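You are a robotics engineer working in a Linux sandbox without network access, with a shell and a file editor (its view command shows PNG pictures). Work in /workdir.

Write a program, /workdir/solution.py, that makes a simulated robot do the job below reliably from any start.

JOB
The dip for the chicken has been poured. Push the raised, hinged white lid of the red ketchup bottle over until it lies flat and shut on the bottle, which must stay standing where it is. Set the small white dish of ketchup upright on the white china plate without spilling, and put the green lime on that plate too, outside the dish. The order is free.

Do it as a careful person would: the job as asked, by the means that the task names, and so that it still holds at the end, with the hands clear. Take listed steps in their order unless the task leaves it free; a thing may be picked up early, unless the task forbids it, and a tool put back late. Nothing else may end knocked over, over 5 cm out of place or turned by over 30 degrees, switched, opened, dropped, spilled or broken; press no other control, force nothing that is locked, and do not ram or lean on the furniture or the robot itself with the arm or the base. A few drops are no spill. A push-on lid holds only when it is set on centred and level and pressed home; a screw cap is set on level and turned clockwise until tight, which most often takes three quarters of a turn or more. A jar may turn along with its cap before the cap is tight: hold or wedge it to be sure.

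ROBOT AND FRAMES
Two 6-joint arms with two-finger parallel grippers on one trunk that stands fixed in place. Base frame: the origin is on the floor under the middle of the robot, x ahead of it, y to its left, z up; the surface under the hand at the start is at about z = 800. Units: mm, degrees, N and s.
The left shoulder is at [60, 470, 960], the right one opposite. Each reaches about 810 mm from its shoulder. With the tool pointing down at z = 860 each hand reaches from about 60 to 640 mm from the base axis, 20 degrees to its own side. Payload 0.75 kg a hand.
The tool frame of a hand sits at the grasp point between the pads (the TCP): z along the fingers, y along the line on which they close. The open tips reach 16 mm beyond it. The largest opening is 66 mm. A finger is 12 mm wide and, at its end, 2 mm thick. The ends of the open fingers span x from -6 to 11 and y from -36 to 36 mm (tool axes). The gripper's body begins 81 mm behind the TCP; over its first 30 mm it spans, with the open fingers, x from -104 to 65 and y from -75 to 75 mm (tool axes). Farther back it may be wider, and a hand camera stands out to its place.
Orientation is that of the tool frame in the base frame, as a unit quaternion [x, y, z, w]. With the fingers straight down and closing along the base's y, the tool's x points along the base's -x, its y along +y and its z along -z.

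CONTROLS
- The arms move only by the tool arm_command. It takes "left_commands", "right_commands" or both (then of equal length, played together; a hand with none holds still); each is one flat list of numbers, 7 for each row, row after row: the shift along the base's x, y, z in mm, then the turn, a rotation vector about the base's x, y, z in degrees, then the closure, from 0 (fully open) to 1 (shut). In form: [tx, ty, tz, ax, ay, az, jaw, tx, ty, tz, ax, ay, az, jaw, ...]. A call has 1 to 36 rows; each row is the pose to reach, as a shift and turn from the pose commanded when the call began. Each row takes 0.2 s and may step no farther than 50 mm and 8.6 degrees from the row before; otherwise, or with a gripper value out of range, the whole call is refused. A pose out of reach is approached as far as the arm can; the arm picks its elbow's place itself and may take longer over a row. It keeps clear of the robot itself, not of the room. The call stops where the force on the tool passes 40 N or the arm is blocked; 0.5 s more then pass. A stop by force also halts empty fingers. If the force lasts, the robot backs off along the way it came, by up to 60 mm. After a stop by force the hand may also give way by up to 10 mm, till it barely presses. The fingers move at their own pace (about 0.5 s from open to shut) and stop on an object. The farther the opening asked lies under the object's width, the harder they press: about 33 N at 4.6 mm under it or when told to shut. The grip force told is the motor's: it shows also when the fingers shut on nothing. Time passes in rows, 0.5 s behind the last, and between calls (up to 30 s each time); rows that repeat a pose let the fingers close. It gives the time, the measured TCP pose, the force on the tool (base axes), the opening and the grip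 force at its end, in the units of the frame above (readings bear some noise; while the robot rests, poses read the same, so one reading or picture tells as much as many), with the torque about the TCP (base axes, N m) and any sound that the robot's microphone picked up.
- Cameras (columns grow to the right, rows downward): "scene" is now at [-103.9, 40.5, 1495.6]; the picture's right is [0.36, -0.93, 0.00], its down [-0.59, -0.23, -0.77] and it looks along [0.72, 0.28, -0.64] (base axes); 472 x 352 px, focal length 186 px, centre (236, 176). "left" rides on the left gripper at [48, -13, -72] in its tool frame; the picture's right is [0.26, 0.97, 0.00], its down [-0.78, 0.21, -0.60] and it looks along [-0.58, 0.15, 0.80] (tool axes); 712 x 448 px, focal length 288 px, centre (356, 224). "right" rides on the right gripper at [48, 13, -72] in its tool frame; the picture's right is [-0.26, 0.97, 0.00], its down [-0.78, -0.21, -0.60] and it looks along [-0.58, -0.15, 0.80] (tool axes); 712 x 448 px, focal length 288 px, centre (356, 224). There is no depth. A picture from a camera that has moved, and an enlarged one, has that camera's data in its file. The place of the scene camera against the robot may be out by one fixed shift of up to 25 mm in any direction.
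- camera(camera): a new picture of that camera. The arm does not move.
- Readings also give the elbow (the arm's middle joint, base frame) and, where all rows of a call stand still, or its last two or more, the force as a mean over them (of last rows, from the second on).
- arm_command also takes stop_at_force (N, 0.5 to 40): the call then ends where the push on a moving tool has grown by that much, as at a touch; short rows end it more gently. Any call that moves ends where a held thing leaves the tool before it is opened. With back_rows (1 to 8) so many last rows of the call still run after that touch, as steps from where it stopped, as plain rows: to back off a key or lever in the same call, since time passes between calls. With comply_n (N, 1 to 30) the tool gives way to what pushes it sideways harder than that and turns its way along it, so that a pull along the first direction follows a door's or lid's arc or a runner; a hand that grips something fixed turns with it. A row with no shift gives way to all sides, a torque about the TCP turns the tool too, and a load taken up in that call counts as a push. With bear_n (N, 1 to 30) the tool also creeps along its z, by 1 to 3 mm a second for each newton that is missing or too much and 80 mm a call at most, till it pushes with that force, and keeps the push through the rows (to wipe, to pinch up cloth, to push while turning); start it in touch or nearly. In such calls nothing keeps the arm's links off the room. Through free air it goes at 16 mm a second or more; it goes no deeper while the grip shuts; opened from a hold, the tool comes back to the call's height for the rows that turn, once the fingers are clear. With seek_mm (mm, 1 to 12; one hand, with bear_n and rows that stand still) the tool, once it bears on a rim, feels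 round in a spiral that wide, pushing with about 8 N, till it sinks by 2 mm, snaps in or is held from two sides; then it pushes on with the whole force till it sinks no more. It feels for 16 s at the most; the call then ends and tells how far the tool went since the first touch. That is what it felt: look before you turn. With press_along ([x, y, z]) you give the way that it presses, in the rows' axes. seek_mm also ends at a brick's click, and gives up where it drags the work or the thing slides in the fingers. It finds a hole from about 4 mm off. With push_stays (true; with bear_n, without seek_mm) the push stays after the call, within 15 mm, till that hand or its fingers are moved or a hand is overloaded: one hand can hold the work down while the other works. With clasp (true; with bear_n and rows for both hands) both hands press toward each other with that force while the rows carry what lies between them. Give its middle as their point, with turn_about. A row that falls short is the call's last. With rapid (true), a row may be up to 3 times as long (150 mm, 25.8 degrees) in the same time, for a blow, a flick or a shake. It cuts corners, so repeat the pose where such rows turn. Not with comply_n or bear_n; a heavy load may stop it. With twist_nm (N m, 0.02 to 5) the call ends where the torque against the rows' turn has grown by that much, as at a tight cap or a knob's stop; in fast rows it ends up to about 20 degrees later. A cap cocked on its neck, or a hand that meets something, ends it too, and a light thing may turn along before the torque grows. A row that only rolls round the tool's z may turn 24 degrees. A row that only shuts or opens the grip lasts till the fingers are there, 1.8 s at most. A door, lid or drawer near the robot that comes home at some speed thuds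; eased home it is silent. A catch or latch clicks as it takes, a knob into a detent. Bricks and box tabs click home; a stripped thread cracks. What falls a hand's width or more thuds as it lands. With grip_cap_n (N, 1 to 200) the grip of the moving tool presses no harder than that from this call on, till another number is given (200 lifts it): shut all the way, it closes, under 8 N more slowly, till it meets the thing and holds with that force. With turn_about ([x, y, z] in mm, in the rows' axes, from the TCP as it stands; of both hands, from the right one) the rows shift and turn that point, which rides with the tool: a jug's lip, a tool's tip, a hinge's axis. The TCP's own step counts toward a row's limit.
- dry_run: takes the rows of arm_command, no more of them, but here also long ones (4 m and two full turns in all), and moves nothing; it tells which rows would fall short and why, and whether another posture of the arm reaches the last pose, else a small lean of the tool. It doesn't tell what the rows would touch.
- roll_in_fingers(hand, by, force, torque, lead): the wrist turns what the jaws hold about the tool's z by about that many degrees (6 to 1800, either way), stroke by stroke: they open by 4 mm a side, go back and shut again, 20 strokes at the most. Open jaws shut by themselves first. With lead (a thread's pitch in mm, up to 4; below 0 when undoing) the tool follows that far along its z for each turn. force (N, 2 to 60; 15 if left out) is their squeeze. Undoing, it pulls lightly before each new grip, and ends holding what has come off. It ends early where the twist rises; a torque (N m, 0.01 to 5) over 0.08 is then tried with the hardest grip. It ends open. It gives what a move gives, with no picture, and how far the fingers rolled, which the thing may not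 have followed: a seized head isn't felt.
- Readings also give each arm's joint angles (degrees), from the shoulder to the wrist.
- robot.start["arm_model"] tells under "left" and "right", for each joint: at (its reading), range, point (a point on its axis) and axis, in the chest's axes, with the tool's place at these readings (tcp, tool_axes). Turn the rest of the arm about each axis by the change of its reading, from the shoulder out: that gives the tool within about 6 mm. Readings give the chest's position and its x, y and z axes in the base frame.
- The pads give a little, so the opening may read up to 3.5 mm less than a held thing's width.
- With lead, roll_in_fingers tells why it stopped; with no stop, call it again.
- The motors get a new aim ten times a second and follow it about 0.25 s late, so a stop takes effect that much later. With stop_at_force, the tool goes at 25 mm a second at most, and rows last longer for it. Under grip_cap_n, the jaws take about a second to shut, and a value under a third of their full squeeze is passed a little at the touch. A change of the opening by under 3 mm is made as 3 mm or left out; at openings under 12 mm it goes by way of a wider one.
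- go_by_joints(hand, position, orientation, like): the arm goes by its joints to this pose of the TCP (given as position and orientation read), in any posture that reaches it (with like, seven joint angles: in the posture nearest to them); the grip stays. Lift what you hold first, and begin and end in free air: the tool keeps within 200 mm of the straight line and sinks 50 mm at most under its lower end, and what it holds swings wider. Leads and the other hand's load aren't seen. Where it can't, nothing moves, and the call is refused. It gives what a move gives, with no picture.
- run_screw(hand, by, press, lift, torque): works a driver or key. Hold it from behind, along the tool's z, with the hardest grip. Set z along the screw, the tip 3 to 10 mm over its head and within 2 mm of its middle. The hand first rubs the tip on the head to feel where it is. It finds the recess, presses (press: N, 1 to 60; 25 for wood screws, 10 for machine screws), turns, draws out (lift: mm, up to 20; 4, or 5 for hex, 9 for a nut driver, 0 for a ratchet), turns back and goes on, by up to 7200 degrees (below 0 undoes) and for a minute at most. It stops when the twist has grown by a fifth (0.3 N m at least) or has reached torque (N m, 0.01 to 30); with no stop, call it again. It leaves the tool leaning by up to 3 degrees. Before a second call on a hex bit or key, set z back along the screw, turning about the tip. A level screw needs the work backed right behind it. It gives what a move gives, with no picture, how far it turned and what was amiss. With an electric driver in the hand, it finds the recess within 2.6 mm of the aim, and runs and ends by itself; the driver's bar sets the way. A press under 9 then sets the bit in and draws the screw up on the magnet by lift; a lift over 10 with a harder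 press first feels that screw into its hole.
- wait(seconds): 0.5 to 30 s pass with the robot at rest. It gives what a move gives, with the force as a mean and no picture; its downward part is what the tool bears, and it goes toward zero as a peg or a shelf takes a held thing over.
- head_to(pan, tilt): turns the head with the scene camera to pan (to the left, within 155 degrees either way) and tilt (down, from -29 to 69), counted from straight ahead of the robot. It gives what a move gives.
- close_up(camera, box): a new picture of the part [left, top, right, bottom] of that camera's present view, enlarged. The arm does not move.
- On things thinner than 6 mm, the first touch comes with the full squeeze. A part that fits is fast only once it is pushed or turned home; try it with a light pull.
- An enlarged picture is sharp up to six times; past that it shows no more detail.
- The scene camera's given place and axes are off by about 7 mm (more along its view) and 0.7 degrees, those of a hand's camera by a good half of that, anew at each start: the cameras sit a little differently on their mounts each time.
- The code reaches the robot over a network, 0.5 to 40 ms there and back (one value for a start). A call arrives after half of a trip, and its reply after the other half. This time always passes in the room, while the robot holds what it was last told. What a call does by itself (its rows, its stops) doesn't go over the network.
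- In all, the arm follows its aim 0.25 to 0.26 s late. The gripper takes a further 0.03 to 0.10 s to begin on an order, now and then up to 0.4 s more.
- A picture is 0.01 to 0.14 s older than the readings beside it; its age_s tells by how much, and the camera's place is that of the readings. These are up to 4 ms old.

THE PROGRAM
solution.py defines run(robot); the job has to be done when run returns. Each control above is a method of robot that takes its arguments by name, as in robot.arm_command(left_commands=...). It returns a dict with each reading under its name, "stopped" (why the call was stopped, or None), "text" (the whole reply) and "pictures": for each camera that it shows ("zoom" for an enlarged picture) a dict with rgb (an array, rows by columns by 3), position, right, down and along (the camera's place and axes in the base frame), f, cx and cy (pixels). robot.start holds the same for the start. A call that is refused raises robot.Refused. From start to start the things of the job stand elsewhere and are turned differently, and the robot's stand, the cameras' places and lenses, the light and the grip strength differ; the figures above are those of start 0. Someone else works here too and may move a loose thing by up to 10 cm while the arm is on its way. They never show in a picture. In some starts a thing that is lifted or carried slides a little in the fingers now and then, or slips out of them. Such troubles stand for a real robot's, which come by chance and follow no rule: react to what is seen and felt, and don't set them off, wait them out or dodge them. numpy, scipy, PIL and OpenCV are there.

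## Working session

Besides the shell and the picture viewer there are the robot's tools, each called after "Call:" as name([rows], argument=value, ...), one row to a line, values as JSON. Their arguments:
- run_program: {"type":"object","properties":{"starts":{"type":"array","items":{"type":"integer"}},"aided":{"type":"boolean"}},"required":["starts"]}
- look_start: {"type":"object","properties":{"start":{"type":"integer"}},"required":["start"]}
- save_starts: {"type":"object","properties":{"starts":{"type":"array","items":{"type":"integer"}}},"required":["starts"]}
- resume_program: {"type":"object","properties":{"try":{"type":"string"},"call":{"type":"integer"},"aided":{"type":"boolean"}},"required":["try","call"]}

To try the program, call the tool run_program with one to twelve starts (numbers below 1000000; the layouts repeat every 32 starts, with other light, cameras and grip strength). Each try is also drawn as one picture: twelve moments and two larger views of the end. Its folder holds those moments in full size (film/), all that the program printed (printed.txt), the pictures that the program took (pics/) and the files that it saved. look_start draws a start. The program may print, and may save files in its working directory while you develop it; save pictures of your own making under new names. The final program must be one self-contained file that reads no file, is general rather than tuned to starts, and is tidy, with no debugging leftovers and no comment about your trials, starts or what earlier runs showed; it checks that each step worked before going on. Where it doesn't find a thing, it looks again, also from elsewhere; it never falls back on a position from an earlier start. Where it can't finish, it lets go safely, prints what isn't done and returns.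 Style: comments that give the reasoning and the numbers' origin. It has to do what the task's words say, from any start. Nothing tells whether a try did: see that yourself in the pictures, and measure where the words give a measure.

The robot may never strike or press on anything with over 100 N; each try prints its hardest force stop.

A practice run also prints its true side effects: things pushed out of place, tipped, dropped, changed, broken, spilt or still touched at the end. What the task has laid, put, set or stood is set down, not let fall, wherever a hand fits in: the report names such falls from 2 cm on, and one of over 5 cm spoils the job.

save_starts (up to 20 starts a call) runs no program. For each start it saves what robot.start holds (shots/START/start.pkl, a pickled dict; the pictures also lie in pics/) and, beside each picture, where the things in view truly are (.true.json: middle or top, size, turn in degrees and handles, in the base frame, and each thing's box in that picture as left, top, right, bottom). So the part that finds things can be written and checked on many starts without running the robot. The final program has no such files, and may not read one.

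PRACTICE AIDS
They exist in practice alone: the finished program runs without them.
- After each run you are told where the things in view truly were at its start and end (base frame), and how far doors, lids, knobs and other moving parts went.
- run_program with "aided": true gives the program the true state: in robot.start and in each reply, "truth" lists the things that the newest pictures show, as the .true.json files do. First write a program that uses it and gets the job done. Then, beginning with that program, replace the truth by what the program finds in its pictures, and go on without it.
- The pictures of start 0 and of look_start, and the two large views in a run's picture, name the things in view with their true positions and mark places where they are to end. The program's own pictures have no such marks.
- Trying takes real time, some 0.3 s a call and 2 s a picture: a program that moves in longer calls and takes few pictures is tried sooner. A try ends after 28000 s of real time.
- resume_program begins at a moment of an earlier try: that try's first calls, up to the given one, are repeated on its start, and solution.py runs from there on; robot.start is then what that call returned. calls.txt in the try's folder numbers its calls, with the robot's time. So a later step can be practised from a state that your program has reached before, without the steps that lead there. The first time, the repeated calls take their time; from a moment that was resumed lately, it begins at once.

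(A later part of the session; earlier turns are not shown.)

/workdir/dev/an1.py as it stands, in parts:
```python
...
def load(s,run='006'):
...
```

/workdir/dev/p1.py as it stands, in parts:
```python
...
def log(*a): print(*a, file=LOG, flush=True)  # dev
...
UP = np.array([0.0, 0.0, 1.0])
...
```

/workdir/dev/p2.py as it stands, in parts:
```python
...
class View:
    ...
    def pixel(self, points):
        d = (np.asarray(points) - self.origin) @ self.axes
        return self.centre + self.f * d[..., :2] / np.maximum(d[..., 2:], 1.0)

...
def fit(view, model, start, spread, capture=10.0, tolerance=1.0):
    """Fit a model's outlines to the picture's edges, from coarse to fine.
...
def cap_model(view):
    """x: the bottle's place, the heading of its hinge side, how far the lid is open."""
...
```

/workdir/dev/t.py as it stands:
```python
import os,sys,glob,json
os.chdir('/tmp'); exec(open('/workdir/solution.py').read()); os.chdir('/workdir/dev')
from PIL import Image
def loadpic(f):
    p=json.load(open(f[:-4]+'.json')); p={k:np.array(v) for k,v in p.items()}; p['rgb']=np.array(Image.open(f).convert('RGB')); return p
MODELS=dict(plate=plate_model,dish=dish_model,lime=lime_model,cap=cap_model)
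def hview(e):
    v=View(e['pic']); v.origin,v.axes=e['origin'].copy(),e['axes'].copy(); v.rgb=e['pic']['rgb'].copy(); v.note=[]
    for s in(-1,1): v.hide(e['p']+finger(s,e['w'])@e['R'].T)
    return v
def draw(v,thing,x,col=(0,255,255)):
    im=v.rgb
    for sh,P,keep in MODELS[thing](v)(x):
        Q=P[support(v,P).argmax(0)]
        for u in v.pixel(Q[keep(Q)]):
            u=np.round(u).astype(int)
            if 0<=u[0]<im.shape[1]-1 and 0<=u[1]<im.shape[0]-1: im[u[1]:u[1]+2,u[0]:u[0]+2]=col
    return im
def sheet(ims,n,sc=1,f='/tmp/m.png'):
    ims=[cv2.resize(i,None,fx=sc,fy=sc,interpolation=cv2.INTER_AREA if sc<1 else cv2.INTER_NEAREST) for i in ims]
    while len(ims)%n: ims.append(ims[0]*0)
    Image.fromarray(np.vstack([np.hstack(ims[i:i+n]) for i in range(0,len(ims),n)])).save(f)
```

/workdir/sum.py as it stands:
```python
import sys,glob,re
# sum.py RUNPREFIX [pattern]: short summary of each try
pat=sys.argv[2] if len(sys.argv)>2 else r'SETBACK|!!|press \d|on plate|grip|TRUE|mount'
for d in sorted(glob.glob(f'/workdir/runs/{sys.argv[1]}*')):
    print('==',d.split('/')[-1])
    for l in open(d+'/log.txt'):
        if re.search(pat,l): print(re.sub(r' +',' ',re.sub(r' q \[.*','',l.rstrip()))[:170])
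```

Call:
run_program(starts=[2,3,4,5,8,10,12,13], aided=true)

```text
start 2: the program ran to its end; ended at 100 s after 74 calls; force stops 0; side effects: none; picture: runs/016_start2/film.png
truly, at the start (base frame, mm): tomato ketchup bottle flip lid middle [431.0, 5.0, 1014.0], turned to 110.0 degrees (shut 0.0, open 150.0); dip dish middle [446.0, 350.0, 815.0], turned -165.0 degrees; serving plate middle [430.0, 185.0, 812.0], turned -90.0 degrees; lime middle [291.0, 373.0, 823.0], turned -167.0 degrees; skimmer middle [624.0, -305.0, 1054.0], turned 136.0 degrees; fried drumstick middle [615.0, -562.0, 936.0], turned -90.0 degrees; fried thigh middle [644.0, -495.0, 943.0], turned -90.0 degrees; tomato ketchup bottle middle [400.0, 5.0, 898.0], turned -90.0 degrees; left burner knob middle [575.0, -400.0, 858.0], turned to -0.0 degrees (shut 0.0, open 170.0); mesh colander middle [659.0, -552.0, 945.0], turned -90.0 degrees; long fried chicken piece middle [715.0, -386.0, 1072.0], turned -90.0 degrees; middle burner knob middle [567.0, -630.0, 858.0], turned to -0.0 degrees (shut 0.0, open 170.0); small fried chicken piece middle [692.0, -477.0, 944.0], turned -89.0 degrees; fried drumstick middle [681.0, -553.0, 938.0], turned -90.0 degrees
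truly, at the end (base frame, mm): tomato ketchup bottle flip lid middle [400.0, 5.0, 1000.0], turned to -0.0 degrees (shut 0.0, open 150.0); dip dish middle [458.0, 182.0, 821.0], turned -164.0 degrees; serving plate middle [430.0, 185.0, 812.0], turned -90.0 degrees; lime middle [389.0, 187.0, 834.0], turned 177.0 degrees; garlic bulb middle [540.0, 500.0, 826.0], turned -90.0 degrees; skimmer middle [624.0, -305.0, 1054.0], turned 136.0 degrees; fried drumstick middle [615.0, -562.0, 936.0], turned -90.0 degrees; fried thigh middle [644.0, -495.0, 943.0], turned -90.0 degrees; left burner knob middle [575.0, -400.0, 858.0], turned to -0.0 degrees (shut 0.0, open 170.0); mesh colander middle [659.0, -552.0, 945.0], turned -90.0 degrees; onion middle [590.0, 575.0, 839.0], turned -90.0 degrees; long fried chicken piece middle [715.0, -386.0, 1072.0], turned -90.0 degrees; middle burner knob middle [567.0, -630.0, 858.0], turned to -0.0 degrees (shut 0.0, open 170.0); small fried chicken piece middle [692.0, -477.0, 944.0], turned -89.0 degrees; fried drumstick middle [681.0, -553.0, 938.0], turned -90.0 degrees
truly, parts that move: tomato ketchup bottle flip lid turns from 0 (shut) to 150 (open) degrees: 110 at the start, -0 to 110 on the way, -0 at the end; left burner knob turns from 0 (shut) to 170 (open) degrees: -0 at the start, -0 to -0 on the way, -0 at the end; middle burner knob turns from 0 (shut) to 170 (open) degrees: -0 at the start, -0 to -0 on the way, -0 at the end; top left unit drawer slides from 0 (shut) to 595 (open) mm: 0 at the start, 0 to 0 on the way, 0 at the end; red pressure pin slides from 0 (shut) to 7 (open) mm: -0 at the start, -0 to -0 on the way, -0 at the end; second left unit drawer slides from 0 (shut) to 595 (open) mm: 0 at the start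, 0 to 0 on the way, 0 at the end

start 3: the program ran to its end; ended at 87 s after 62 calls; force stops 0; side effects: none; picture: runs/016_start3/film.png
truly, at the start (base frame, mm): tomato ketchup bottle flip lid middle [431.0, 49.0, 1014.0], turned to 110.0 degrees (shut 0.0, open 150.0); dip dish middle [444.0, 403.0, 815.0], turned -30.0 degrees; serving plate middle [429.0, 209.0, 812.0], turned -177.0 degrees; lime middle [263.0, 376.0, 823.0], turned 100.0 degrees; fried drumstick middle [615.0, -512.0, 936.0], turned -90.0 degrees; fried thigh middle [644.0, -445.0, 943.0], turned -90.0 degrees; skimmer middle [624.0, -255.0, 1054.0], turned 136.0 degrees; middle burner knob middle [567.0, -580.0, 858.0], turned to -0.0 degrees (shut 0.0, open 170.0); mesh colander middle [659.0, -502.0, 945.0], turned -90.0 degrees; tomato ketchup bottle middle [400.0, 49.0, 898.0], turned -90.0 degrees; left burner knob middle [575.0, -350.0, 858.0], turned to -0.0 degrees (shut 0.0, open 170.0); fried thigh middle [665.0, -561.0, 938.0], turned -90.0 degrees; fried drumstick middle [681.0, -503.0, 938.0], turned -90.0 degrees; long fried chicken piece middle [715.0, -336.0, 1072.0], turned -90.0 degrees; small fried chicken piece middle [692.0, -427.0, 944.0], turned -89.0 degrees
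truly, at the end (base frame, mm): tomato ketchup bottle flip lid middle [400.0, 49.0, 1000.0], turned to -0.0 degrees (shut 0.0, open 150.0); dip dish middle [456.0, 209.0, 821.0], turned 60.0 degrees; serving plate middle [429.0, 209.0, 812.0], turned -177.0 degrees; lime middle [263.0, 376.0, 823.0], turned 100.0 degrees; tomato ketchup bottle middle [400.0, 49.0, 898.0], turned -90.0 degrees; raw chicken plate middle [585.0, -6.0, 809.0], turned -90.0 degrees; pressure cooker lid middle [765.0, 343.0, 832.0], turned -65.0 degrees; top left unit drawer middle [560.0, 435.0, 680.0], slid to 0.0 (shut 0.0, open 595.0); fried drumstick middle [615.0, -512.0, 936.0], turned -90.0 degrees; fried thigh middle [644.0, -445.0, 943.0], turned -90.0 degrees; skimmer middle [624.0, -255.0, 1054.0], turned 136.0 degrees; middle burner knob middle [567.0, -580.0, 858.0], turned to -0.0 degrees (shut 0.0, open 170.0); mesh colander middle [659.0, -502.0, 945.0], turned -90.0 degrees; left burner knob middle [575.0, -350.0, 858.0], turned to -0.0 degrees (shut 0.0, open 170.0); fried thigh middle [665.0, -561.0, 938.0], turned -90.0 degrees; fried drumstick middle [681.0, -503.0, 938.0], turned -90.0 degrees
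truly, parts that move: tomato ketchup bottle flip lid turns from 0 (shut) to 150 (open) degrees: 110 at the start, -0 to 110 on the way, -0 at the end; middle burner knob turns from 0 (shut) to 170 (open) degrees: -0 at the start, -0 to -0 on the way, -0 at the end; left burner knob turns from 0 (shut) to 170 (open) degrees: -0 at the start, -0 to -0 on the way, -0 at the end; top left unit drawer slides from 0 (shut) to 595 (open) mm: 0 at the start, 0 to 0 on the way, 0 at the end; second left unit drawer slides from 0 (shut) to 595 (open) mm: 0 at the start, 0 to 0 on the way, 0 at the end
shut_lid: the lid has not swung over
shut_lid: the lid has not swung over
shut_lid: the lid has not swung over
serve: no clear way for the hand
serve: no clear way for the hand
serve: no clear way for the hand
serve: no clear way for the hand
serve: no clear way for the hand
serve: no clear way for the hand
serve: no clear way for the hand
serve: no clear way for the hand
serve: no clear way for the hand
serve: no clear way for the hand
serve: no clear way for the hand
serve: no clear way for the hand
serve: no clear way for the hand
serve: no clear way for the hand
serve: no clear way for the hand
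serve: no clear way for the hand
serve: no clear way for the hand
serve: no clear way for the hand
serve: no clear way for the hand
serve: no clear way for the hand
serve: no clear way for the hand
serve: no clear way for the hand
serve: no clear way for the hand
serve: no clear way for the hand
stand_clear: no clear way for the hand
stand_clear: no clear way for the hand
Not done: the dish is not on the plate
Not done: the lime is not on the plate

start 4: the program ran to its end; ended at 132 s after 91 calls; force stops 0; side effects: none; picture: runs/016_start4/film.png
truly, at the start (base frame, mm): tomato ketchup bottle flip lid middle [430.0, -31.0, 1014.0], turned to 110.0 degrees (shut 0.0, open 150.0); dip dish middle [492.0, 319.0, 815.0], turned 97.0 degrees; serving plate middle [430.0, 149.0, 812.0], turned -90.0 degrees; lime middle [292.0, 292.0, 823.0], turned -94.0 degrees; fried drumstick middle [615.0, -562.0, 936.0], turned -90.0 degrees; middle burner knob middle [567.0, -630.0, 858.0], turned to -0.0 degrees (shut 0.0, open 170.0); fried thigh middle [665.0, -611.0, 938.0], turned -90.0 degrees; mesh colander middle [659.0, -552.0, 945.0], turned -90.0 degrees; fried thigh middle [644.0, -495.0, 943.0], turned -90.0 degrees; right burner knob middle [561.0, -793.0, 858.0], turned to -0.0 degrees (shut 0.0, open 170.0); fried drumstick middle [681.0, -553.0, 938.0], turned -90.0 degrees; tomato ketchup bottle middle [400.0, -31.0, 898.0], turned -90.0 degrees; small fried chicken piece middle [692.0, -477.0, 944.0], turned -89.0 degrees; small fried chicken piece middle [715.0, -524.0, 935.0], turned -90.0 degrees; left burner knob middle [575.0, -400.0, 858.0], turned to -0.0 degrees (shut 0.0, open 170.0); skimmer middle [624.0, -305.0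, 1054.0], turned 136.0 degrees
truly, at the end (base frame, mm): tomato ketchup bottle flip lid middle [400.0, -31.0, 1000.0], turned to -0.0 degrees (shut 0.0, open 150.0); dip dish middle [462.0, 148.0, 823.0], turned 83.0 degrees; serving plate middle [430.0, 149.0, 812.0], turned -90.0 degrees; lime middle [390.0, 148.0, 833.0], turned 1.0 degrees; fried drumstick middle [615.0, -562.0, 936.0], turned -90.0 degrees; middle burner knob middle [567.0, -630.0, 858.0], turned to -0.0 degrees (shut 0.0, open 170.0); fried thigh middle [665.0, -611.0, 938.0], turned -90.0 degrees; mesh colander middle [659.0, -552.0, 945.0], turned -90.0 degrees; fried thigh middle [644.0, -495.0, 943.0], turned -90.0 degrees; right burner knob middle [561.0, -793.0, 858.0], turned to -0.0 degrees (shut 0.0, open 170.0); fried drumstick middle [681.0, -553.0, 938.0], turned -90.0 degrees; garlic bulb middle [540.0, 464.0, 826.0], turned -90.0 degrees; small fried chicken piece middle [692.0, -477.0, 944.0], turned -89.0 degrees; small fried chicken piece middle [715.0, -524.0, 935.0], turned -90.0 degrees; left burner knob middle [575.0, -400.0, 858.0], turned to -0.0 degrees (shut 0.0, open 170.0); skimmer middle [624.0, -305.0, 1054.0], turned 136.0 degrees
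truly, parts that move: tomato ketchup bottle flip lid turns from 0 (shut) to 150 (open) degrees: 110 at the start, -0 to 110 on the way, -0 at the end; middle burner knob turns from 0 (shut) to 170 (open) degrees: -0 at the start, -0 to -0 on the way, -0 at the end; right burner knob turns from 0 (shut) to 170 (open) degrees: -0 at the start, -0 to -0 on the way, -0 at the end; left burner knob turns from 0 (shut) to 170 (open) degrees: -0 at the start, -0 to -0 on the way, -0 at the end; top left unit drawer slides from 0 (shut) to 595 (open) mm: 0 at the start, 0 to 0 on the way, 0 at the end; red pressure pin slides from 0 (shut) to 7 (open) mm: -0 at the start, -0 to -0 on the way, -0 at the end; second left unit drawer slides from 0 (shut) to 595 (open) mm: 0 at the start, 0 to 0 on the way, 0 at the end
shut_lid: the lid has not swung over
shut_lid: the cap is not where it was

start 5: the program ran to its end; ended at 145 s after 95 calls; force stops 0; side effects: none; picture: runs/016_start5/film.png
truly, at the start (base frame, mm): tomato ketchup bottle flip lid middle [481.0, -52.0, 1014.0], turned to 110.0 degrees (shut 0.0, open 150.0); dip dish middle [324.0, 307.0, 815.0], turned -89.0 degrees; serving plate middle [495.0, 131.0, 812.0], turned 1.0 degrees; lime middle [348.0, 121.0, 823.0], turned 65.0 degrees; tomato ketchup bottle middle [450.0, -52.0, 898.0], turned -90.0 degrees; fried drumstick middle [665.0, -562.0, 936.0], turned -90.0 degrees; skimmer middle [674.0, -305.0, 1054.0], turned 136.0 degrees; left burner knob middle [625.0, -400.0, 858.0], turned to -0.0 degrees (shut 0.0, open 170.0); fried thigh middle [694.0, -495.0, 943.0], turned -90.0 degrees
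truly, at the end (base frame, mm): tomato ketchup bottle flip lid middle [450.0, -52.0, 1000.0], turned to -0.0 degrees (shut 0.0, open 150.0); dip dish middle [520.0, 122.0, 821.0], turned -87.0 degrees; serving plate middle [495.0, 131.0, 812.0], turned 1.0 degrees; lime middle [456.0, 147.0, 834.0], turned 170.0 degrees; garlic bulb middle [590.0, 443.0, 826.0], turned -90.0 degrees; fried drumstick middle [665.0, -562.0, 936.0], turned -90.0 degrees; skimmer middle [674.0, -305.0, 1054.0], turned 136.0 degrees; onion middle [640.0, 518.0, 839.0], turned -90.0 degrees
truly, parts that move: tomato ketchup bottle flip lid turns from 0 (shut) to 150 (open) degrees: 110 at the start, -0 to 110 on the way, -0 at the end; left burner knob turns from 0 (shut) to 170 (open) degrees: -0 at the start, -0 to -0 on the way, -0 at the end; top left unit drawer slides from 0 (shut) to 595 (open) mm: 0 at the start, 0 to 0 on the way, 0 at the end; red pressure pin slides from 0 (shut) to 7 (open) mm: -0 at the start, -0 to -0 on the way, -0 at the end; second left unit drawer slides from 0 (shut) to 595 (open) mm: 0 at the start, 0 to 0 on the way, 0 at the end
shut_lid: the lid has not swung over
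shut_lid: the lid has not swung over

start 8: the program ran to its end; ended at 107 s after 77 calls; force stops 0; side effects: none; picture: runs/016_start8/film.png
truly, at the start (base frame, mm): tomato ketchup bottle flip lid middle [431.0, 1.0, 1014.0], turned to 110.0 degrees (shut 0.0, open 150.0); dip dish middle [307.0, 430.0, 815.0], turned -22.0 degrees; serving plate middle [430.0, 181.0, 812.0], turned -90.0 degrees; lime middle [404.0, 330.0, 823.0], turned 178.0 degrees; fried drumstick middle [615.0, -512.0, 936.0], turned -90.0 degrees; tomato ketchup bottle middle [400.0, 1.0, 898.0], turned -90.0 degrees; fried thigh middle [644.0, -445.0, 943.0], turned -90.0 degrees; skimmer middle [624.0, -255.0, 1054.0], turned 136.0 degrees; middle burner knob middle [567.0, -580.0, 858.0], turned to -0.0 degrees (shut 0.0, open 170.0); mesh colander middle [659.0, -502.0, 945.0], turned -90.0 degrees; left burner knob middle [575.0, -350.0, 858.0], turned to -0.0 degrees (shut 0.0, open 170.0); fried thigh middle [665.0, -561.0, 938.0], turned -90.0 degrees; fried drumstick middle [681.0, -503.0, 938.0], turned -90.0 degrees; long fried chicken piece middle [715.0, -336.0, 1072.0], turned -90.0 degrees; small fried chicken piece middle [692.0, -427.0, 944.0], turned -89.0 degrees
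truly, at the end (base frame, mm): tomato ketchup bottle flip lid middle [400.0, 1.0, 1000.0], turned to -0.0 degrees (shut 0.0, open 150.0); dip dish middle [459.0, 179.0, 821.0], turned -38.0 degrees; serving plate middle [430.0, 181.0, 812.0], turned -90.0 degrees; lime middle [390.0, 179.0, 831.0], turned -175.0 degrees; garlic bulb middle [540.0, 496.0, 826.0], turned -90.0 degrees; fried drumstick middle [615.0, -512.0, 936.0], turned -90.0 degrees; fried thigh middle [644.0, -445.0, 943.0], turned -90.0 degrees; skimmer middle [624.0, -255.0, 1054.0], turned 136.0 degrees; middle burner knob middle [567.0, -580.0, 858.0], turned to -0.0 degrees (shut 0.0, open 170.0); mesh colander middle [659.0, -502.0, 945.0], turned -90.0 degrees; left burner knob middle [575.0, -350.0, 858.0], turned to -0.0 degrees (shut 0.0, open 170.0); onion middle [590.0, 571.0, 839.0], turned -90.0 degrees; fried thigh middle [665.0, -561.0, 938.0], turned -90.0 degrees; fried drumstick middle [681.0, -503.0, 938.0], turned -90.0 degrees; long fried chicken piece middle [715.0, -336.0, 1072.0], turned -90.0 degrees; small fried chicken piece middle [692.0, -427.0, 944.0], turned -89.0 degrees
truly, parts that move: tomato ketchup bottle flip lid turns from 0 (shut) to 150 (open) degrees: 110 at the start, -0 to 110 on the way, -0 at the end; middle burner knob turns from 0 (shut) to 170 (open) degrees: -0 at the start, -0 to -0 on the way, -0 at the end; left burner knob turns from 0 (shut) to 170 (open) degrees: -0 at the start, -0 to -0 on the way, -0 at the end; top left unit drawer slides from 0 (shut) to 595 (open) mm: 0 at the start, 0 to 0 on the way, 0 at the end; second left unit drawer slides from 0 (shut) to 595 (open) mm: 0 at the start, 0 to 0 on the way, 0 at the end
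shut_lid: the lid has not swung over

start 10: the program ran to its end; ended at 110 s after 79 calls; force stops 0; side effects: none; picture: runs/016_start10/film.png
truly, at the start (base frame, mm): tomato ketchup bottle flip lid middle [430.0, -101.0, 1014.0], turned to 110.0 degrees (shut 0.0, open 150.0); dip dish middle [351.0, 259.0, 815.0], turned 58.0 degrees; serving plate middle [430.0, 79.0, 812.0], turned -90.0 degrees; lime middle [263.0, 162.0, 823.0], turned -178.0 degrees; tomato ketchup bottle middle [400.0, -101.0, 898.0], turned -90.0 degrees
truly, at the end (base frame, mm): tomato ketchup bottle flip lid middle [400.0, -101.0, 1000.0], turned to -0.0 degrees (shut 0.0, open 150.0); dip dish middle [457.0, 75.0, 821.0], turned 53.0 degrees; serving plate middle [430.0, 79.0, 812.0], turned -90.0 degrees; lime middle [389.0, 82.0, 833.0], turned 177.0 degrees; garlic bulb middle [540.0, 394.0, 826.0], turned -90.0 degrees; skimmer middle [624.0, -355.0, 1054.0], turned 136.0 degrees; onion middle [590.0, 469.0, 839.0], turned -90.0 degrees; left burner knob middle [575.0, -450.0, 858.0], turned to -0.0 degrees (shut 0.0, open 170.0); fried drumstick middle [615.0, -612.0, 936.0], turned -90.0 degrees; fried thigh middle [644.0, -545.0, 943.0], turned -90.0 degrees; long fried chicken piece middle [715.0, -436.0, 1072.0], turned -90.0 degrees
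truly, parts that move: tomato ketchup bottle flip lid turns from 0 (shut) to 150 (open) degrees: 110 at the start, -0 to 110 on the way, -0 at the end; left burner knob turns from 0 (shut) to 170 (open) degrees: -0 at the start, -0 to -0 on the way, -0 at the end; top left unit drawer slides from 0 (shut) to 595 (open) mm: 0 at the start, 0 to 0 on the way, 0 at the end; red pressure pin slides from 0 (shut) to 7 (open) mm: -0 at the start, -0 to -0 on the way, -0 at the end; second left unit drawer slides from 0 (shut) to 595 (open) mm: 0 at the start, 0 to 0 on the way, 0 at the end

start 12: the program ran to its end; ended at 100 s after 71 calls; force stops 0; side effects: none; picture: runs/016_start12/film.png
truly, at the start (base frame, mm): tomato ketchup bottle flip lid middle [440.0, -10.0, 1014.0], turned to 110.0 degrees (shut 0.0, open 150.0); dip dish middle [453.0, 428.0, 815.0], turned -20.0 degrees; serving plate middle [439.0, 170.0, 812.0], turned -90.0 degrees; lime middle [319.0, 322.0, 823.0], turned -153.0 degrees; garlic bulb middle [549.0, 485.0, 826.0], turned -90.0 degrees; skimmer middle [674.0, -355.0, 1054.0], turned 136.0 degrees; onion middle [599.0, 560.0, 839.0], turned -90.0 degrees; left burner knob middle [625.0, -450.0, 858.0], turned to -0.0 degrees (shut 0.0, open 170.0); fried drumstick middle [665.0, -612.0, 936.0], turned -90.0 degrees
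truly, at the end (base frame, mm): tomato ketchup bottle flip lid middle [409.0, -10.0, 1000.0], turned to -0.0 degrees (shut 0.0, open 150.0); dip dish middle [468.0, 159.0, 822.0], turned -92.0 degrees; serving plate middle [439.0, 170.0, 812.0], turned -90.0 degrees; lime middle [400.0, 182.0, 836.0], turned 164.0 degrees; garlic bulb middle [549.0, 485.0, 826.0], turned -90.0 degrees; skimmer middle [674.0, -355.0, 1054.0], turned 136.0 degrees; onion middle [599.0, 560.0, 839.0], turned -90.0 degrees; left burner knob middle [625.0, -450.0, 858.0], turned to -0.0 degrees (shut 0.0, open 170.0)
truly, parts that move: tomato ketchup bottle flip lid turns from 0 (shut) to 150 (open) degrees: 110 at the start, -0 to 110 on the way, -0 at the end; left burner knob turns from 0 (shut) to 170 (open) degrees: -0 at the start, -0 to -0 on the way, -0 at the end; top left unit drawer slides from 0 (shut) to 595 (open) mm: 0 at the start, 0 to 0 on the way, 0 at the end; second left unit drawer slides from 0 (shut) to 595 (open) mm: 0 at the start, 0 to 0 on the way, 0 at the end

start 13: the program ran to its end; ended at 113 s after 80 calls; force stops 0; side effects: none; picture: runs/016_start13/film.png
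truly, at the start (base frame, mm): tomato ketchup bottle flip lid middle [381.0, -7.0, 1014.0], turned to 110.0 degrees (shut 0.0, open 150.0); dip dish middle [252.0, 406.0, 815.0], turned -168.0 degrees; serving plate middle [363.0, 183.0, 812.0], turned 89.0 degrees; lime middle [223.0, 286.0, 823.0], turned -84.0 degrees; skimmer middle [574.0, -305.0, 1054.0], turned 136.0 degrees; fried drumstick middle [565.0, -562.0, 936.0], turned -90.0 degrees; fried thigh middle [594.0, -495.0, 943.0], turned -90.0 degrees; left burner knob middle [525.0, -400.0, 858.0], turned to -0.0 degrees (shut 0.0, open 170.0); long fried chicken piece middle [665.0, -386.0, 1072.0], turned -90.0 degrees; mesh colander middle [609.0, -552.0, 945.0], turned -90.0 degrees; small fried chicken piece middle [642.0, -477.0, 944.0], turned -89.0 degrees; middle burner knob middle [517.0, -630.0, 858.0], turned to -0.0 degrees (shut 0.0, open 170.0); fried drumstick middle [631.0, -553.0, 938.0], turned -90.0 degrees; fried thigh middle [615.0, -611.0, 938.0], turned -90.0 degrees; garlic bulb middle [490.0, 488.0, 826.0], turned -90.0 degrees; tomato ketchup bottle middle [350.0, -7.0, 898.0], turned -90.0 degrees
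truly, at the end (base frame, mm): tomato ketchup bottle flip lid middle [350.0, -7.0, 1000.0], turned to -0.0 degrees (shut 0.0, open 150.0); dip dish middle [393.0, 180.0, 822.0], turned -170.0 degrees; serving plate middle [363.0, 183.0, 812.0], turned 89.0 degrees; lime middle [324.0, 181.0, 830.0], turned -11.0 degrees; skimmer middle [574.0, -305.0, 1054.0], turned 136.0 degrees; garlic bulb middle [490.0, 488.0, 826.0], turned -90.0 degrees; fried drumstick middle [565.0, -562.0, 936.0], turned -90.0 degrees; fried thigh middle [594.0, -495.0, 943.0], turned -90.0 degrees; long fried chicken piece middle [665.0, -386.0, 1072.0], turned -90.0 degrees; left burner knob middle [525.0, -400.0, 858.0], turned to -0.0 degrees (shut 0.0, open 170.0); mesh colander middle [609.0, -552.0, 945.0], turned -90.0 degrees; onion middle [540.0, 563.0, 839.0], turned -90.0 degrees; small fried chicken piece middle [642.0, -477.0, 944.0], turned -89.0 degrees; fried drumstick middle [631.0, -553.0, 938.0], turned -90.0 degrees; middle burner knob middle [517.0, -630.0, 858.0], turned to -0.0 degrees (shut 0.0, open 170.0); fried thigh middle [615.0, -611.0, 938.0], turned -90.0 degrees
truly, parts that move: tomato ketchup bottle flip lid turns from 0 (shut) to 150 (open) degrees: 110 at the start, -0 to 110 on the way, -0 at the end; left burner knob turns from 0 (shut) to 170 (open) degrees: -0 at the start, -0 to -0 on the way, -0 at the end; middle burner knob turns from 0 (shut) to 170 (open) degrees: -0 at the start, -0 to -0 on the way, -0 at the end
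shut_lid: the lid has not swung over
```

```bash
cd /workdir; python sum.py 016 'SETBACK|!!.*(stop|thud|reach)|lime on plate|searched'
```

```text
== 016_start10
see plate #0 [429.4 84. 798.3 1.6 -0.3] 62 64 searched
see cap #5 [ 400.7 -112.4 795.4 -5.1 108.1] 100 126 searched
lime on plate [-42.6 5. 6.3] 71.287515465154
== 016_start12
lime on plate [-41.8 11.7 13.4] 74.46755911852868
== 016_start13
SETBACK shut_lid the lid has not swung over
lime on plate [-39.8 2.5 8.8] 70.49683110251586
== 016_start2
lime on plate [-41.5 4.1 6.9] 71.26577774000535
== 016_start3
SETBACK shut_lid the lid has not swung over
SETBACK shut_lid the lid has not swung over
SETBACK shut_lid the lid has not swung over
SETBACK serve no clear way for the hand
SETBACK serve no clear way for the hand
SETBACK serve no clear way for the hand
SETBACK serve no clear way for the hand
SETBACK serve no clear way for the hand
SETBACK serve no clear way for the hand
SETBACK serve no clear way for the hand
SETBACK serve no clear way for the hand
SETBACK serve no clear way for the hand
SETBACK serve no clear way for the hand
SETBACK serve no clear way for the hand
SETBACK serve no clear way for the hand
SETBACK serve no clear way for the hand
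SETBACK serve no clear way for the hand
SETBACK serve no clear way for the hand
SETBACK serve no clear way for the hand
SETBACK serve no clear way for the hand
SETBACK serve no clear way for the hand
SETBACK serve no clear way for the hand
SETBACK serve no clear way for the hand
SETBACK serve no clear way for the hand
SETBACK serve no clear way for the hand
SETBACK serve no clear way for the hand
SETBACK serve no clear way for the hand
SETBACK stand_clear no clear way for the hand
SETBACK stand_clear no clear way for the hand
== 016_start4
SETBACK shut_lid the lid has not swung over
see cap #9 [395.7 -31.3 791.7 -7.9 30.3] 58 90 searched
SETBACK shut_lid the cap is not where it was
lime on plate [-40.5 3.3 12.7] 73.84767851404014
== 016_start5
SETBACK shut_lid the lid has not swung over
SETBACK shut_lid the lid has not swung over
lime on plate [-40.1 15. 8.1] 68.76664186538784
== 016_start8
SETBACK shut_lid the lid has not swung over
lime on plate [-40.5 0. 1.5] 69.46654527332308
```

```bash
cd /workdir; python sum.py 016_start[3458] 'see cap|TRUE.*lid|SETBACK shut|click'; grep -B6 -m1 "SETBACK serve" runs/016_start3/log.txt | cut -c1-170; cd dev; python - <<'EOF'
from t import *
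ims=[]
for s,ks in((3,(8,12,16)),(4,(8,9)),(5,(8,)),(8,(8,)),(13,(8,))):
    D=pickle.load(open(f'../runs/016_start{s}/log.pkl','rb'))
    for k in ks:
        e=D['pics'][k]; v=hview(e)
        if not e['fits']: continue
        th,x=e['fits'][-1]; draw(v,th,x)
        c=v.pixel(x[:3]+195*UP).astype(int); im=np.pad(v.rgb,((120,120),(120,120),(0,0)))[c[1]+20:c[1]+220,c[0]+20:c[0]+220].copy(); ims.append(im)
sheet(ims,4,1.6)
EOF
```

```text
== 016_start3
 TRUE plate [429, 209, 812] y-177 t0 | bottle [400, 49, 898] y-90 t0 | ip lid [431, 49, 1014] ang 110.0 | lime [263, 376, 823] y100 t0 | p dish [444, 403, 815] y-30 t0
see cap #4 [402.2 50.9 794.6 1. 112.8] 122 133
see cap #5 [402.8 51.1 796. 1.1 112.7] 118 131
 TRUE ip lid [430, 49, 1014] ang 110.0
 TRUE bottle [383, 49, 900] y-90 t10 | ip lid [388, 48, 1021] ang 97.4
 TRUE ip lid [403, 49, 1008] ang 24.0
see cap #8 [409.8 54.7 791.8 10.1 24.1] 70 91
SETBACK shut_lid the lid has not swung over
 TRUE bottle [401, 49, 898] y-90 t1 | ip lid [404, 50, 1008] ang 21.1
see cap #9 [398.4 46.5 795.2 3.1 20.6] 80 88
 TRUE ip lid [400, 49, 1002] ang 4.2
 !! ['heard: click'] None
 TRUE ip lid [400, 49, 1000] ang -0.0
see cap #12 [407.1 57.9 796.5 -35. 204.4] 49 76
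SETBACK shut_lid the lid has not swung over
see cap #13 [404.1 47.5 791.1 -34. 2.1] 66 74
see cap #14 [407.5 56.7 796.6 -39.3 206.8] 67 92
SETBACK shut_lid the lid has not swung over
see cap #15 [404.4 47.2 792. -38.9 2.8] 64 73
see cap #16 [410.6 53.8 790.2 -29.1 1.9] 54 73
== 016_start4
 TRUE plate [430, 149, 812] y-90 t0 | bottle [400, -31, 898] y-90 t0 | ip lid [430, -31, 1014] ang 110.0 | lime [292, 292, 823] y-94 t0 | p dish [492, 319, 815] y97 t0
see cap #4 [407.7 -38.5 787.9 -5.8 107.9] 121 133
see cap #5 [407.2 -37.7 787. -7.1 109.2] 106 132
 TRUE bottle [395, -31, 898] y-90 t3 | ip lid [413, -31, 1019] ang 89.6
 TRUE bottle [402, -31, 898] y-90 t1 | ip lid [412, -31, 1014] ang 43.5
see cap #8 [415.4 -35.8 791.3 -4. 41.2] 93 109
SETBACK shut_lid the lid has not swung over
 TRUE bottle [404, -31, 898] y-90 t2 | ip lid [415, -31, 1012] ang 37.1
see cap #9 [397.6 -7.4 823.3 -8.2 -20. ] 17 78
see cap #9 [395.7 -31.3 791.7 -7.9 30.3] 58 90 searched
 TRUE ip lid [406, -31, 1012] ang 37.1
 TRUE ip lid [401, -31, 1004] ang 10.5
 TRUE plate [430, 149, 812] y-90 t0 | ip lid [401, -31, 1004] ang 10.4
see cap #12 [410.4 -35.3 792.5 -3.3 7. ] 53 67
SETBACK shut_lid the cap is not where it was
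see cap #13 [407.2 -38.9 785.5 -7.4 8.7] 68 80
see cap #14 [411.2 -35.9 790.4 -6.5 7.5] 64 76
 TRUE bottle [401, -32, 898] y-90 t1 | ip lid [403, -33, 1002] ang 4.1 | p dish [492, 319, 815] y97 t0
 TRUE ip lid [402, -33, 1002] ang 3.7
 TRUE ip lid [401, -32, 1002] ang 3.3
 !! ['heard: click'] None
press 8 [ 396.7 -30.4 1015.4] [-5.8 9.8 13.6] heard: click
 TRUE ip lid [400, -31, 1000] ang -0.0
see cap #15 [411.7 -35.9 788.9 -9.1 -1.4] 65 73
 TRUE ip lid [400, -31, 1000] ang -0.0 | lime [386, 144, 857] y1 t1
== 016_start5
 TRUE plate [495, 131, 812] y1 t0 | bottle [450, -52, 898] y-90 t0 | ip lid [481, -52, 1014] ang 110.0 | lime [348, 121, 823] y65 t0 | p dish [324, 307, 815] y-89 t0
see cap #4 [451.3 -56.6 794.7 -3.7 111. ] 116 132
see cap #5 [452.8 -54.9 795.3 -4.2 113.7] 97 135
 TRUE bottle [434, -51, 900] y-90 t9 | ip lid [441, -51, 1021] ang 96.9
 TRUE ip lid [453, -52, 1009] ang 25.8
see cap #8 [455.8 -54.5 794.7 -3.7 25.3] 80 106
SETBACK shut_lid the lid has not swung over
see cap #9 [453.5 -56.9 793.2 -2.5 24.5] 84 95
 TRUE ip lid [453, -52, 1009] ang 26.0
 TRUE bottle [435, -51, 899] y-90 t9 | ip lid [438, -51, 1021] ang 81.4
 TRUE ip lid [454, -52, 1009] ang 27.0
see cap #12 [455.6 -54.4 795.1 -2.1 26.5] 89 113
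SETBACK shut_lid the lid has not swung over
see cap #13 [453.9 -56.8 793.1 -2.9 25.8] 84 96
 TRUE ip lid [454, -52, 1009] ang 27.5
 TRUE plate [495, 131, 812] y1 t0 | bottle [439, -52, 899] y-90 t7 | ip lid [430, -52, 1010] ang 26.4
 TRUE bottle [450, -52, 898] y-90 t0 | ip lid [452, -52, 1006] ang 18.1 | lime [348, 121, 823] y65 t0
see cap #16 [455.9 -54.1 795.6 -0.8 16.4] 82 96
 !! ['heard: click'] None
press 2 [ 442.8 -49.8 1021.7] [ 3.7 -5.8 13.2] heard: click
 TRUE bottle [451, -52, 898] y-90 t0 | ip lid [451, -52, 1000] ang -0.0 | p dish [324, 307, 815] y-89 t0
 TRUE ip lid [450, -52, 1000] ang -0.0
see cap #17 [456.1 -54.7 795.8 -4.3 -1.5] 59 68
 TRUE ip lid [450, -52, 1000] ang -0.0 | lime [456, 147, 834] y170 t2
== 016_start8
 TRUE plate [430, 181, 812] y-90 t0 | bottle [400, 1, 898] y-90 t0 | ip lid [431, 1, 1014] ang 110.0 | lime [404, 330, 823] y178 t0 | p dish [307, 430, 815] y-22 t0
see cap #4 [404.9 -10.9 790.4 -4. 108.8] 120 131
see cap #5 [403.3 -10.2 790.3 -4.7 108.8] 119 131
 TRUE ip lid [410, 1, 1015] ang 50.7
 TRUE bottle [406, 1, 899] y-90 t4 | ip lid [415, 0, 1008] ang 20.0
see cap #8 [417.2 -12.4 798.4 -24.9 193.8] 71 89
SETBACK shut_lid the lid has not swung over
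 TRUE bottle [402, 1, 898] y-89 t1 | ip lid [406, 1, 1006] ang 15.3
see cap #9 [410.2 -12.3 787.7 -15.3 16.4] 75 83
 TRUE bottle [400, 1, 898] y-89 t0 | ip lid [402, 1, 1006] ang 15.3
see cap #10 [404.7 -10.7 796.5 -7.9 11.3] 68 86
 !! ['heard: click'] None
press 2 [ 393.3 -3.7 1021.3] [ 5.8 -6.3 15.2] heard: click
 TRUE ip lid [401, 0, 1000] ang -0.0
 TRUE plate [430, 181, 812] y-90 t0 | ip lid [400, 1, 1000] ang -0.0
see cap #11 [405.7 -11.9 795.3 -24.3 -1. ] 64 72
 TRUE ip lid [400, 1, 1000] ang -0.0 | lime [390, 179, 831] y-175 t13
dish in hand [-1.  28.8 44.6] up [ 0.2 -0.2 57.3]
see plate #23 [430.4 210.7 808.1   0.1  -0. ] 8 11 
grip 19.0 -> 19.0 0.1
      TRUE p dish [456, 209, 821] y60 t0
  t=86.9 to [503.1 184.6 896.1] err [ 4.  -0.9  3.4] [-0.4 -0.5 -0.1] F [-1.7  2.6  1.8] w 19.0 q [ 32  61  22   1 114  94] [ 1  1 -1  0  1  0]
choose the plate 0 0.0
SETBACK serve no clear way for the hand
```

View /tmp/m.png

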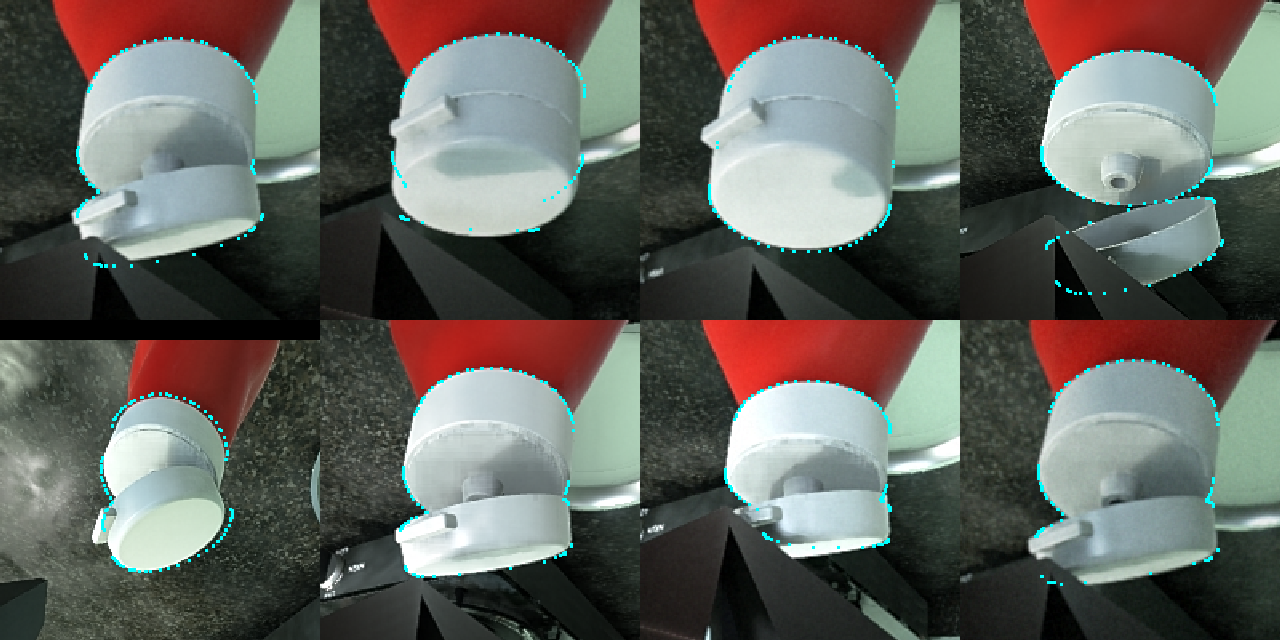

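```bash
cd /workdir/dev; cat > side.py <<'EOF'
from t import *
ims=[]
for f in sorted(glob.glob('../runs/01[56]_*/log.pkl')):
    D=pickle.load(open(f,'rb')); x0=D['pics'][5]['fits'][-1][1]
    e=D['pics'][6]; v=hview(e)
    x,c,n=fit(v,cap_model(v),x0,[30,30,30,2,3],capture=13)
    ax=e['R']; tip=e['p']+ax@[0,33,16]
    print(f[8:20],x0,'->',x-x0,c,n,'tip rel',tip-x[:3]); draw(v,'cap',x)
    c=v.pixel(x[:3]+[15,0,205]).astype(int); ims.append(np.pad(v.rgb,((160,160),(160,160),(0,0)))[c[1]+20:c[1]+300,c[0]+20:c[0]+300].copy())
sheet(ims,6,.95)
EOF
python side.py
```

```text
015_start19/ [ 453.8 -123.5  801.8   -2.2  108.7] -> [ 3.7  5.  -5.1  1.2 -1.5] 25 127 tip rel [ 57.   -6.9 216.5]
015_start24/ [349.7  40.9 797.7   3.5 111. ] -> [-3.1 -2.5  6.6 -2.9 10.2] 60 126 tip rel [ 64.2   8.  211. ]
015_start30/ [ 349.9 -103.1  799.   359.5  108.1] -> [-0.1  9.6  3.8 -0.   4.1] 18 89 tip rel [ 57.9 -10.6 215.7]
015_start31/ [453.9 -95.5 798.7 359.9 109.1] -> [  7.3 -10.6   0.5  -0.4  -1.1] 25 133 tip rel [ 51.7  11.8 214. ]
016_start10/ [ 400.7 -112.4  795.4   -5.1  108.1] -> [2.4 0.6 2.  0.2 2. ] 108 132 tip rel [  6.1  74.6 287.6]
016_start12/ [407.7 -25.2 801.7 362.1 111.6] -> [-4.1 13.1 -0.4 -0.  -0.1] 4 98 tip rel [ 64.7  -9.3 216. ]
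016_start13/ [355.8  -8.8 794.  352.4 108.2] -> [ 1.9  7.9  6.5  0.8 10.3] 41 128 tip rel [ 55.3 -14.7 210.1]
016_start2/l [402.1  -3.5 798.  355.2 108.9] -> [ 3.7  9.3  4.1 -0.7  6.6] 25 90 tip rel [ 55.9 -14.8 213. ]
016_start3/l [402.8  51.1 796.    1.1 112.7] -> [ 6.4  2.8 -0.6 -0.4  4.7] 24 86 tip rel [ 54.3  -3.  221.6]
016_start4/l [407.2 -37.7 787.   -7.1 109.2] -> [-4.3  7.2  2.1 -1.4  6. ] 23 140 tip rel [ 63.6 -13.5 214.1]
016_start5/l [452.8 -54.9 795.3  -4.2 113.7] -> [ 4.5 14.2  2.7  2.5 -5.9] 26 115 tip rel [ 55.8 -17.6 213.3]
016_start8/l [403.3 -10.2 790.3  -4.7 108.8] -> [ 4.2  9.  -2.7  0.1  5.4] 32 109 tip rel [ 55.7 -12.3 217.6]
```

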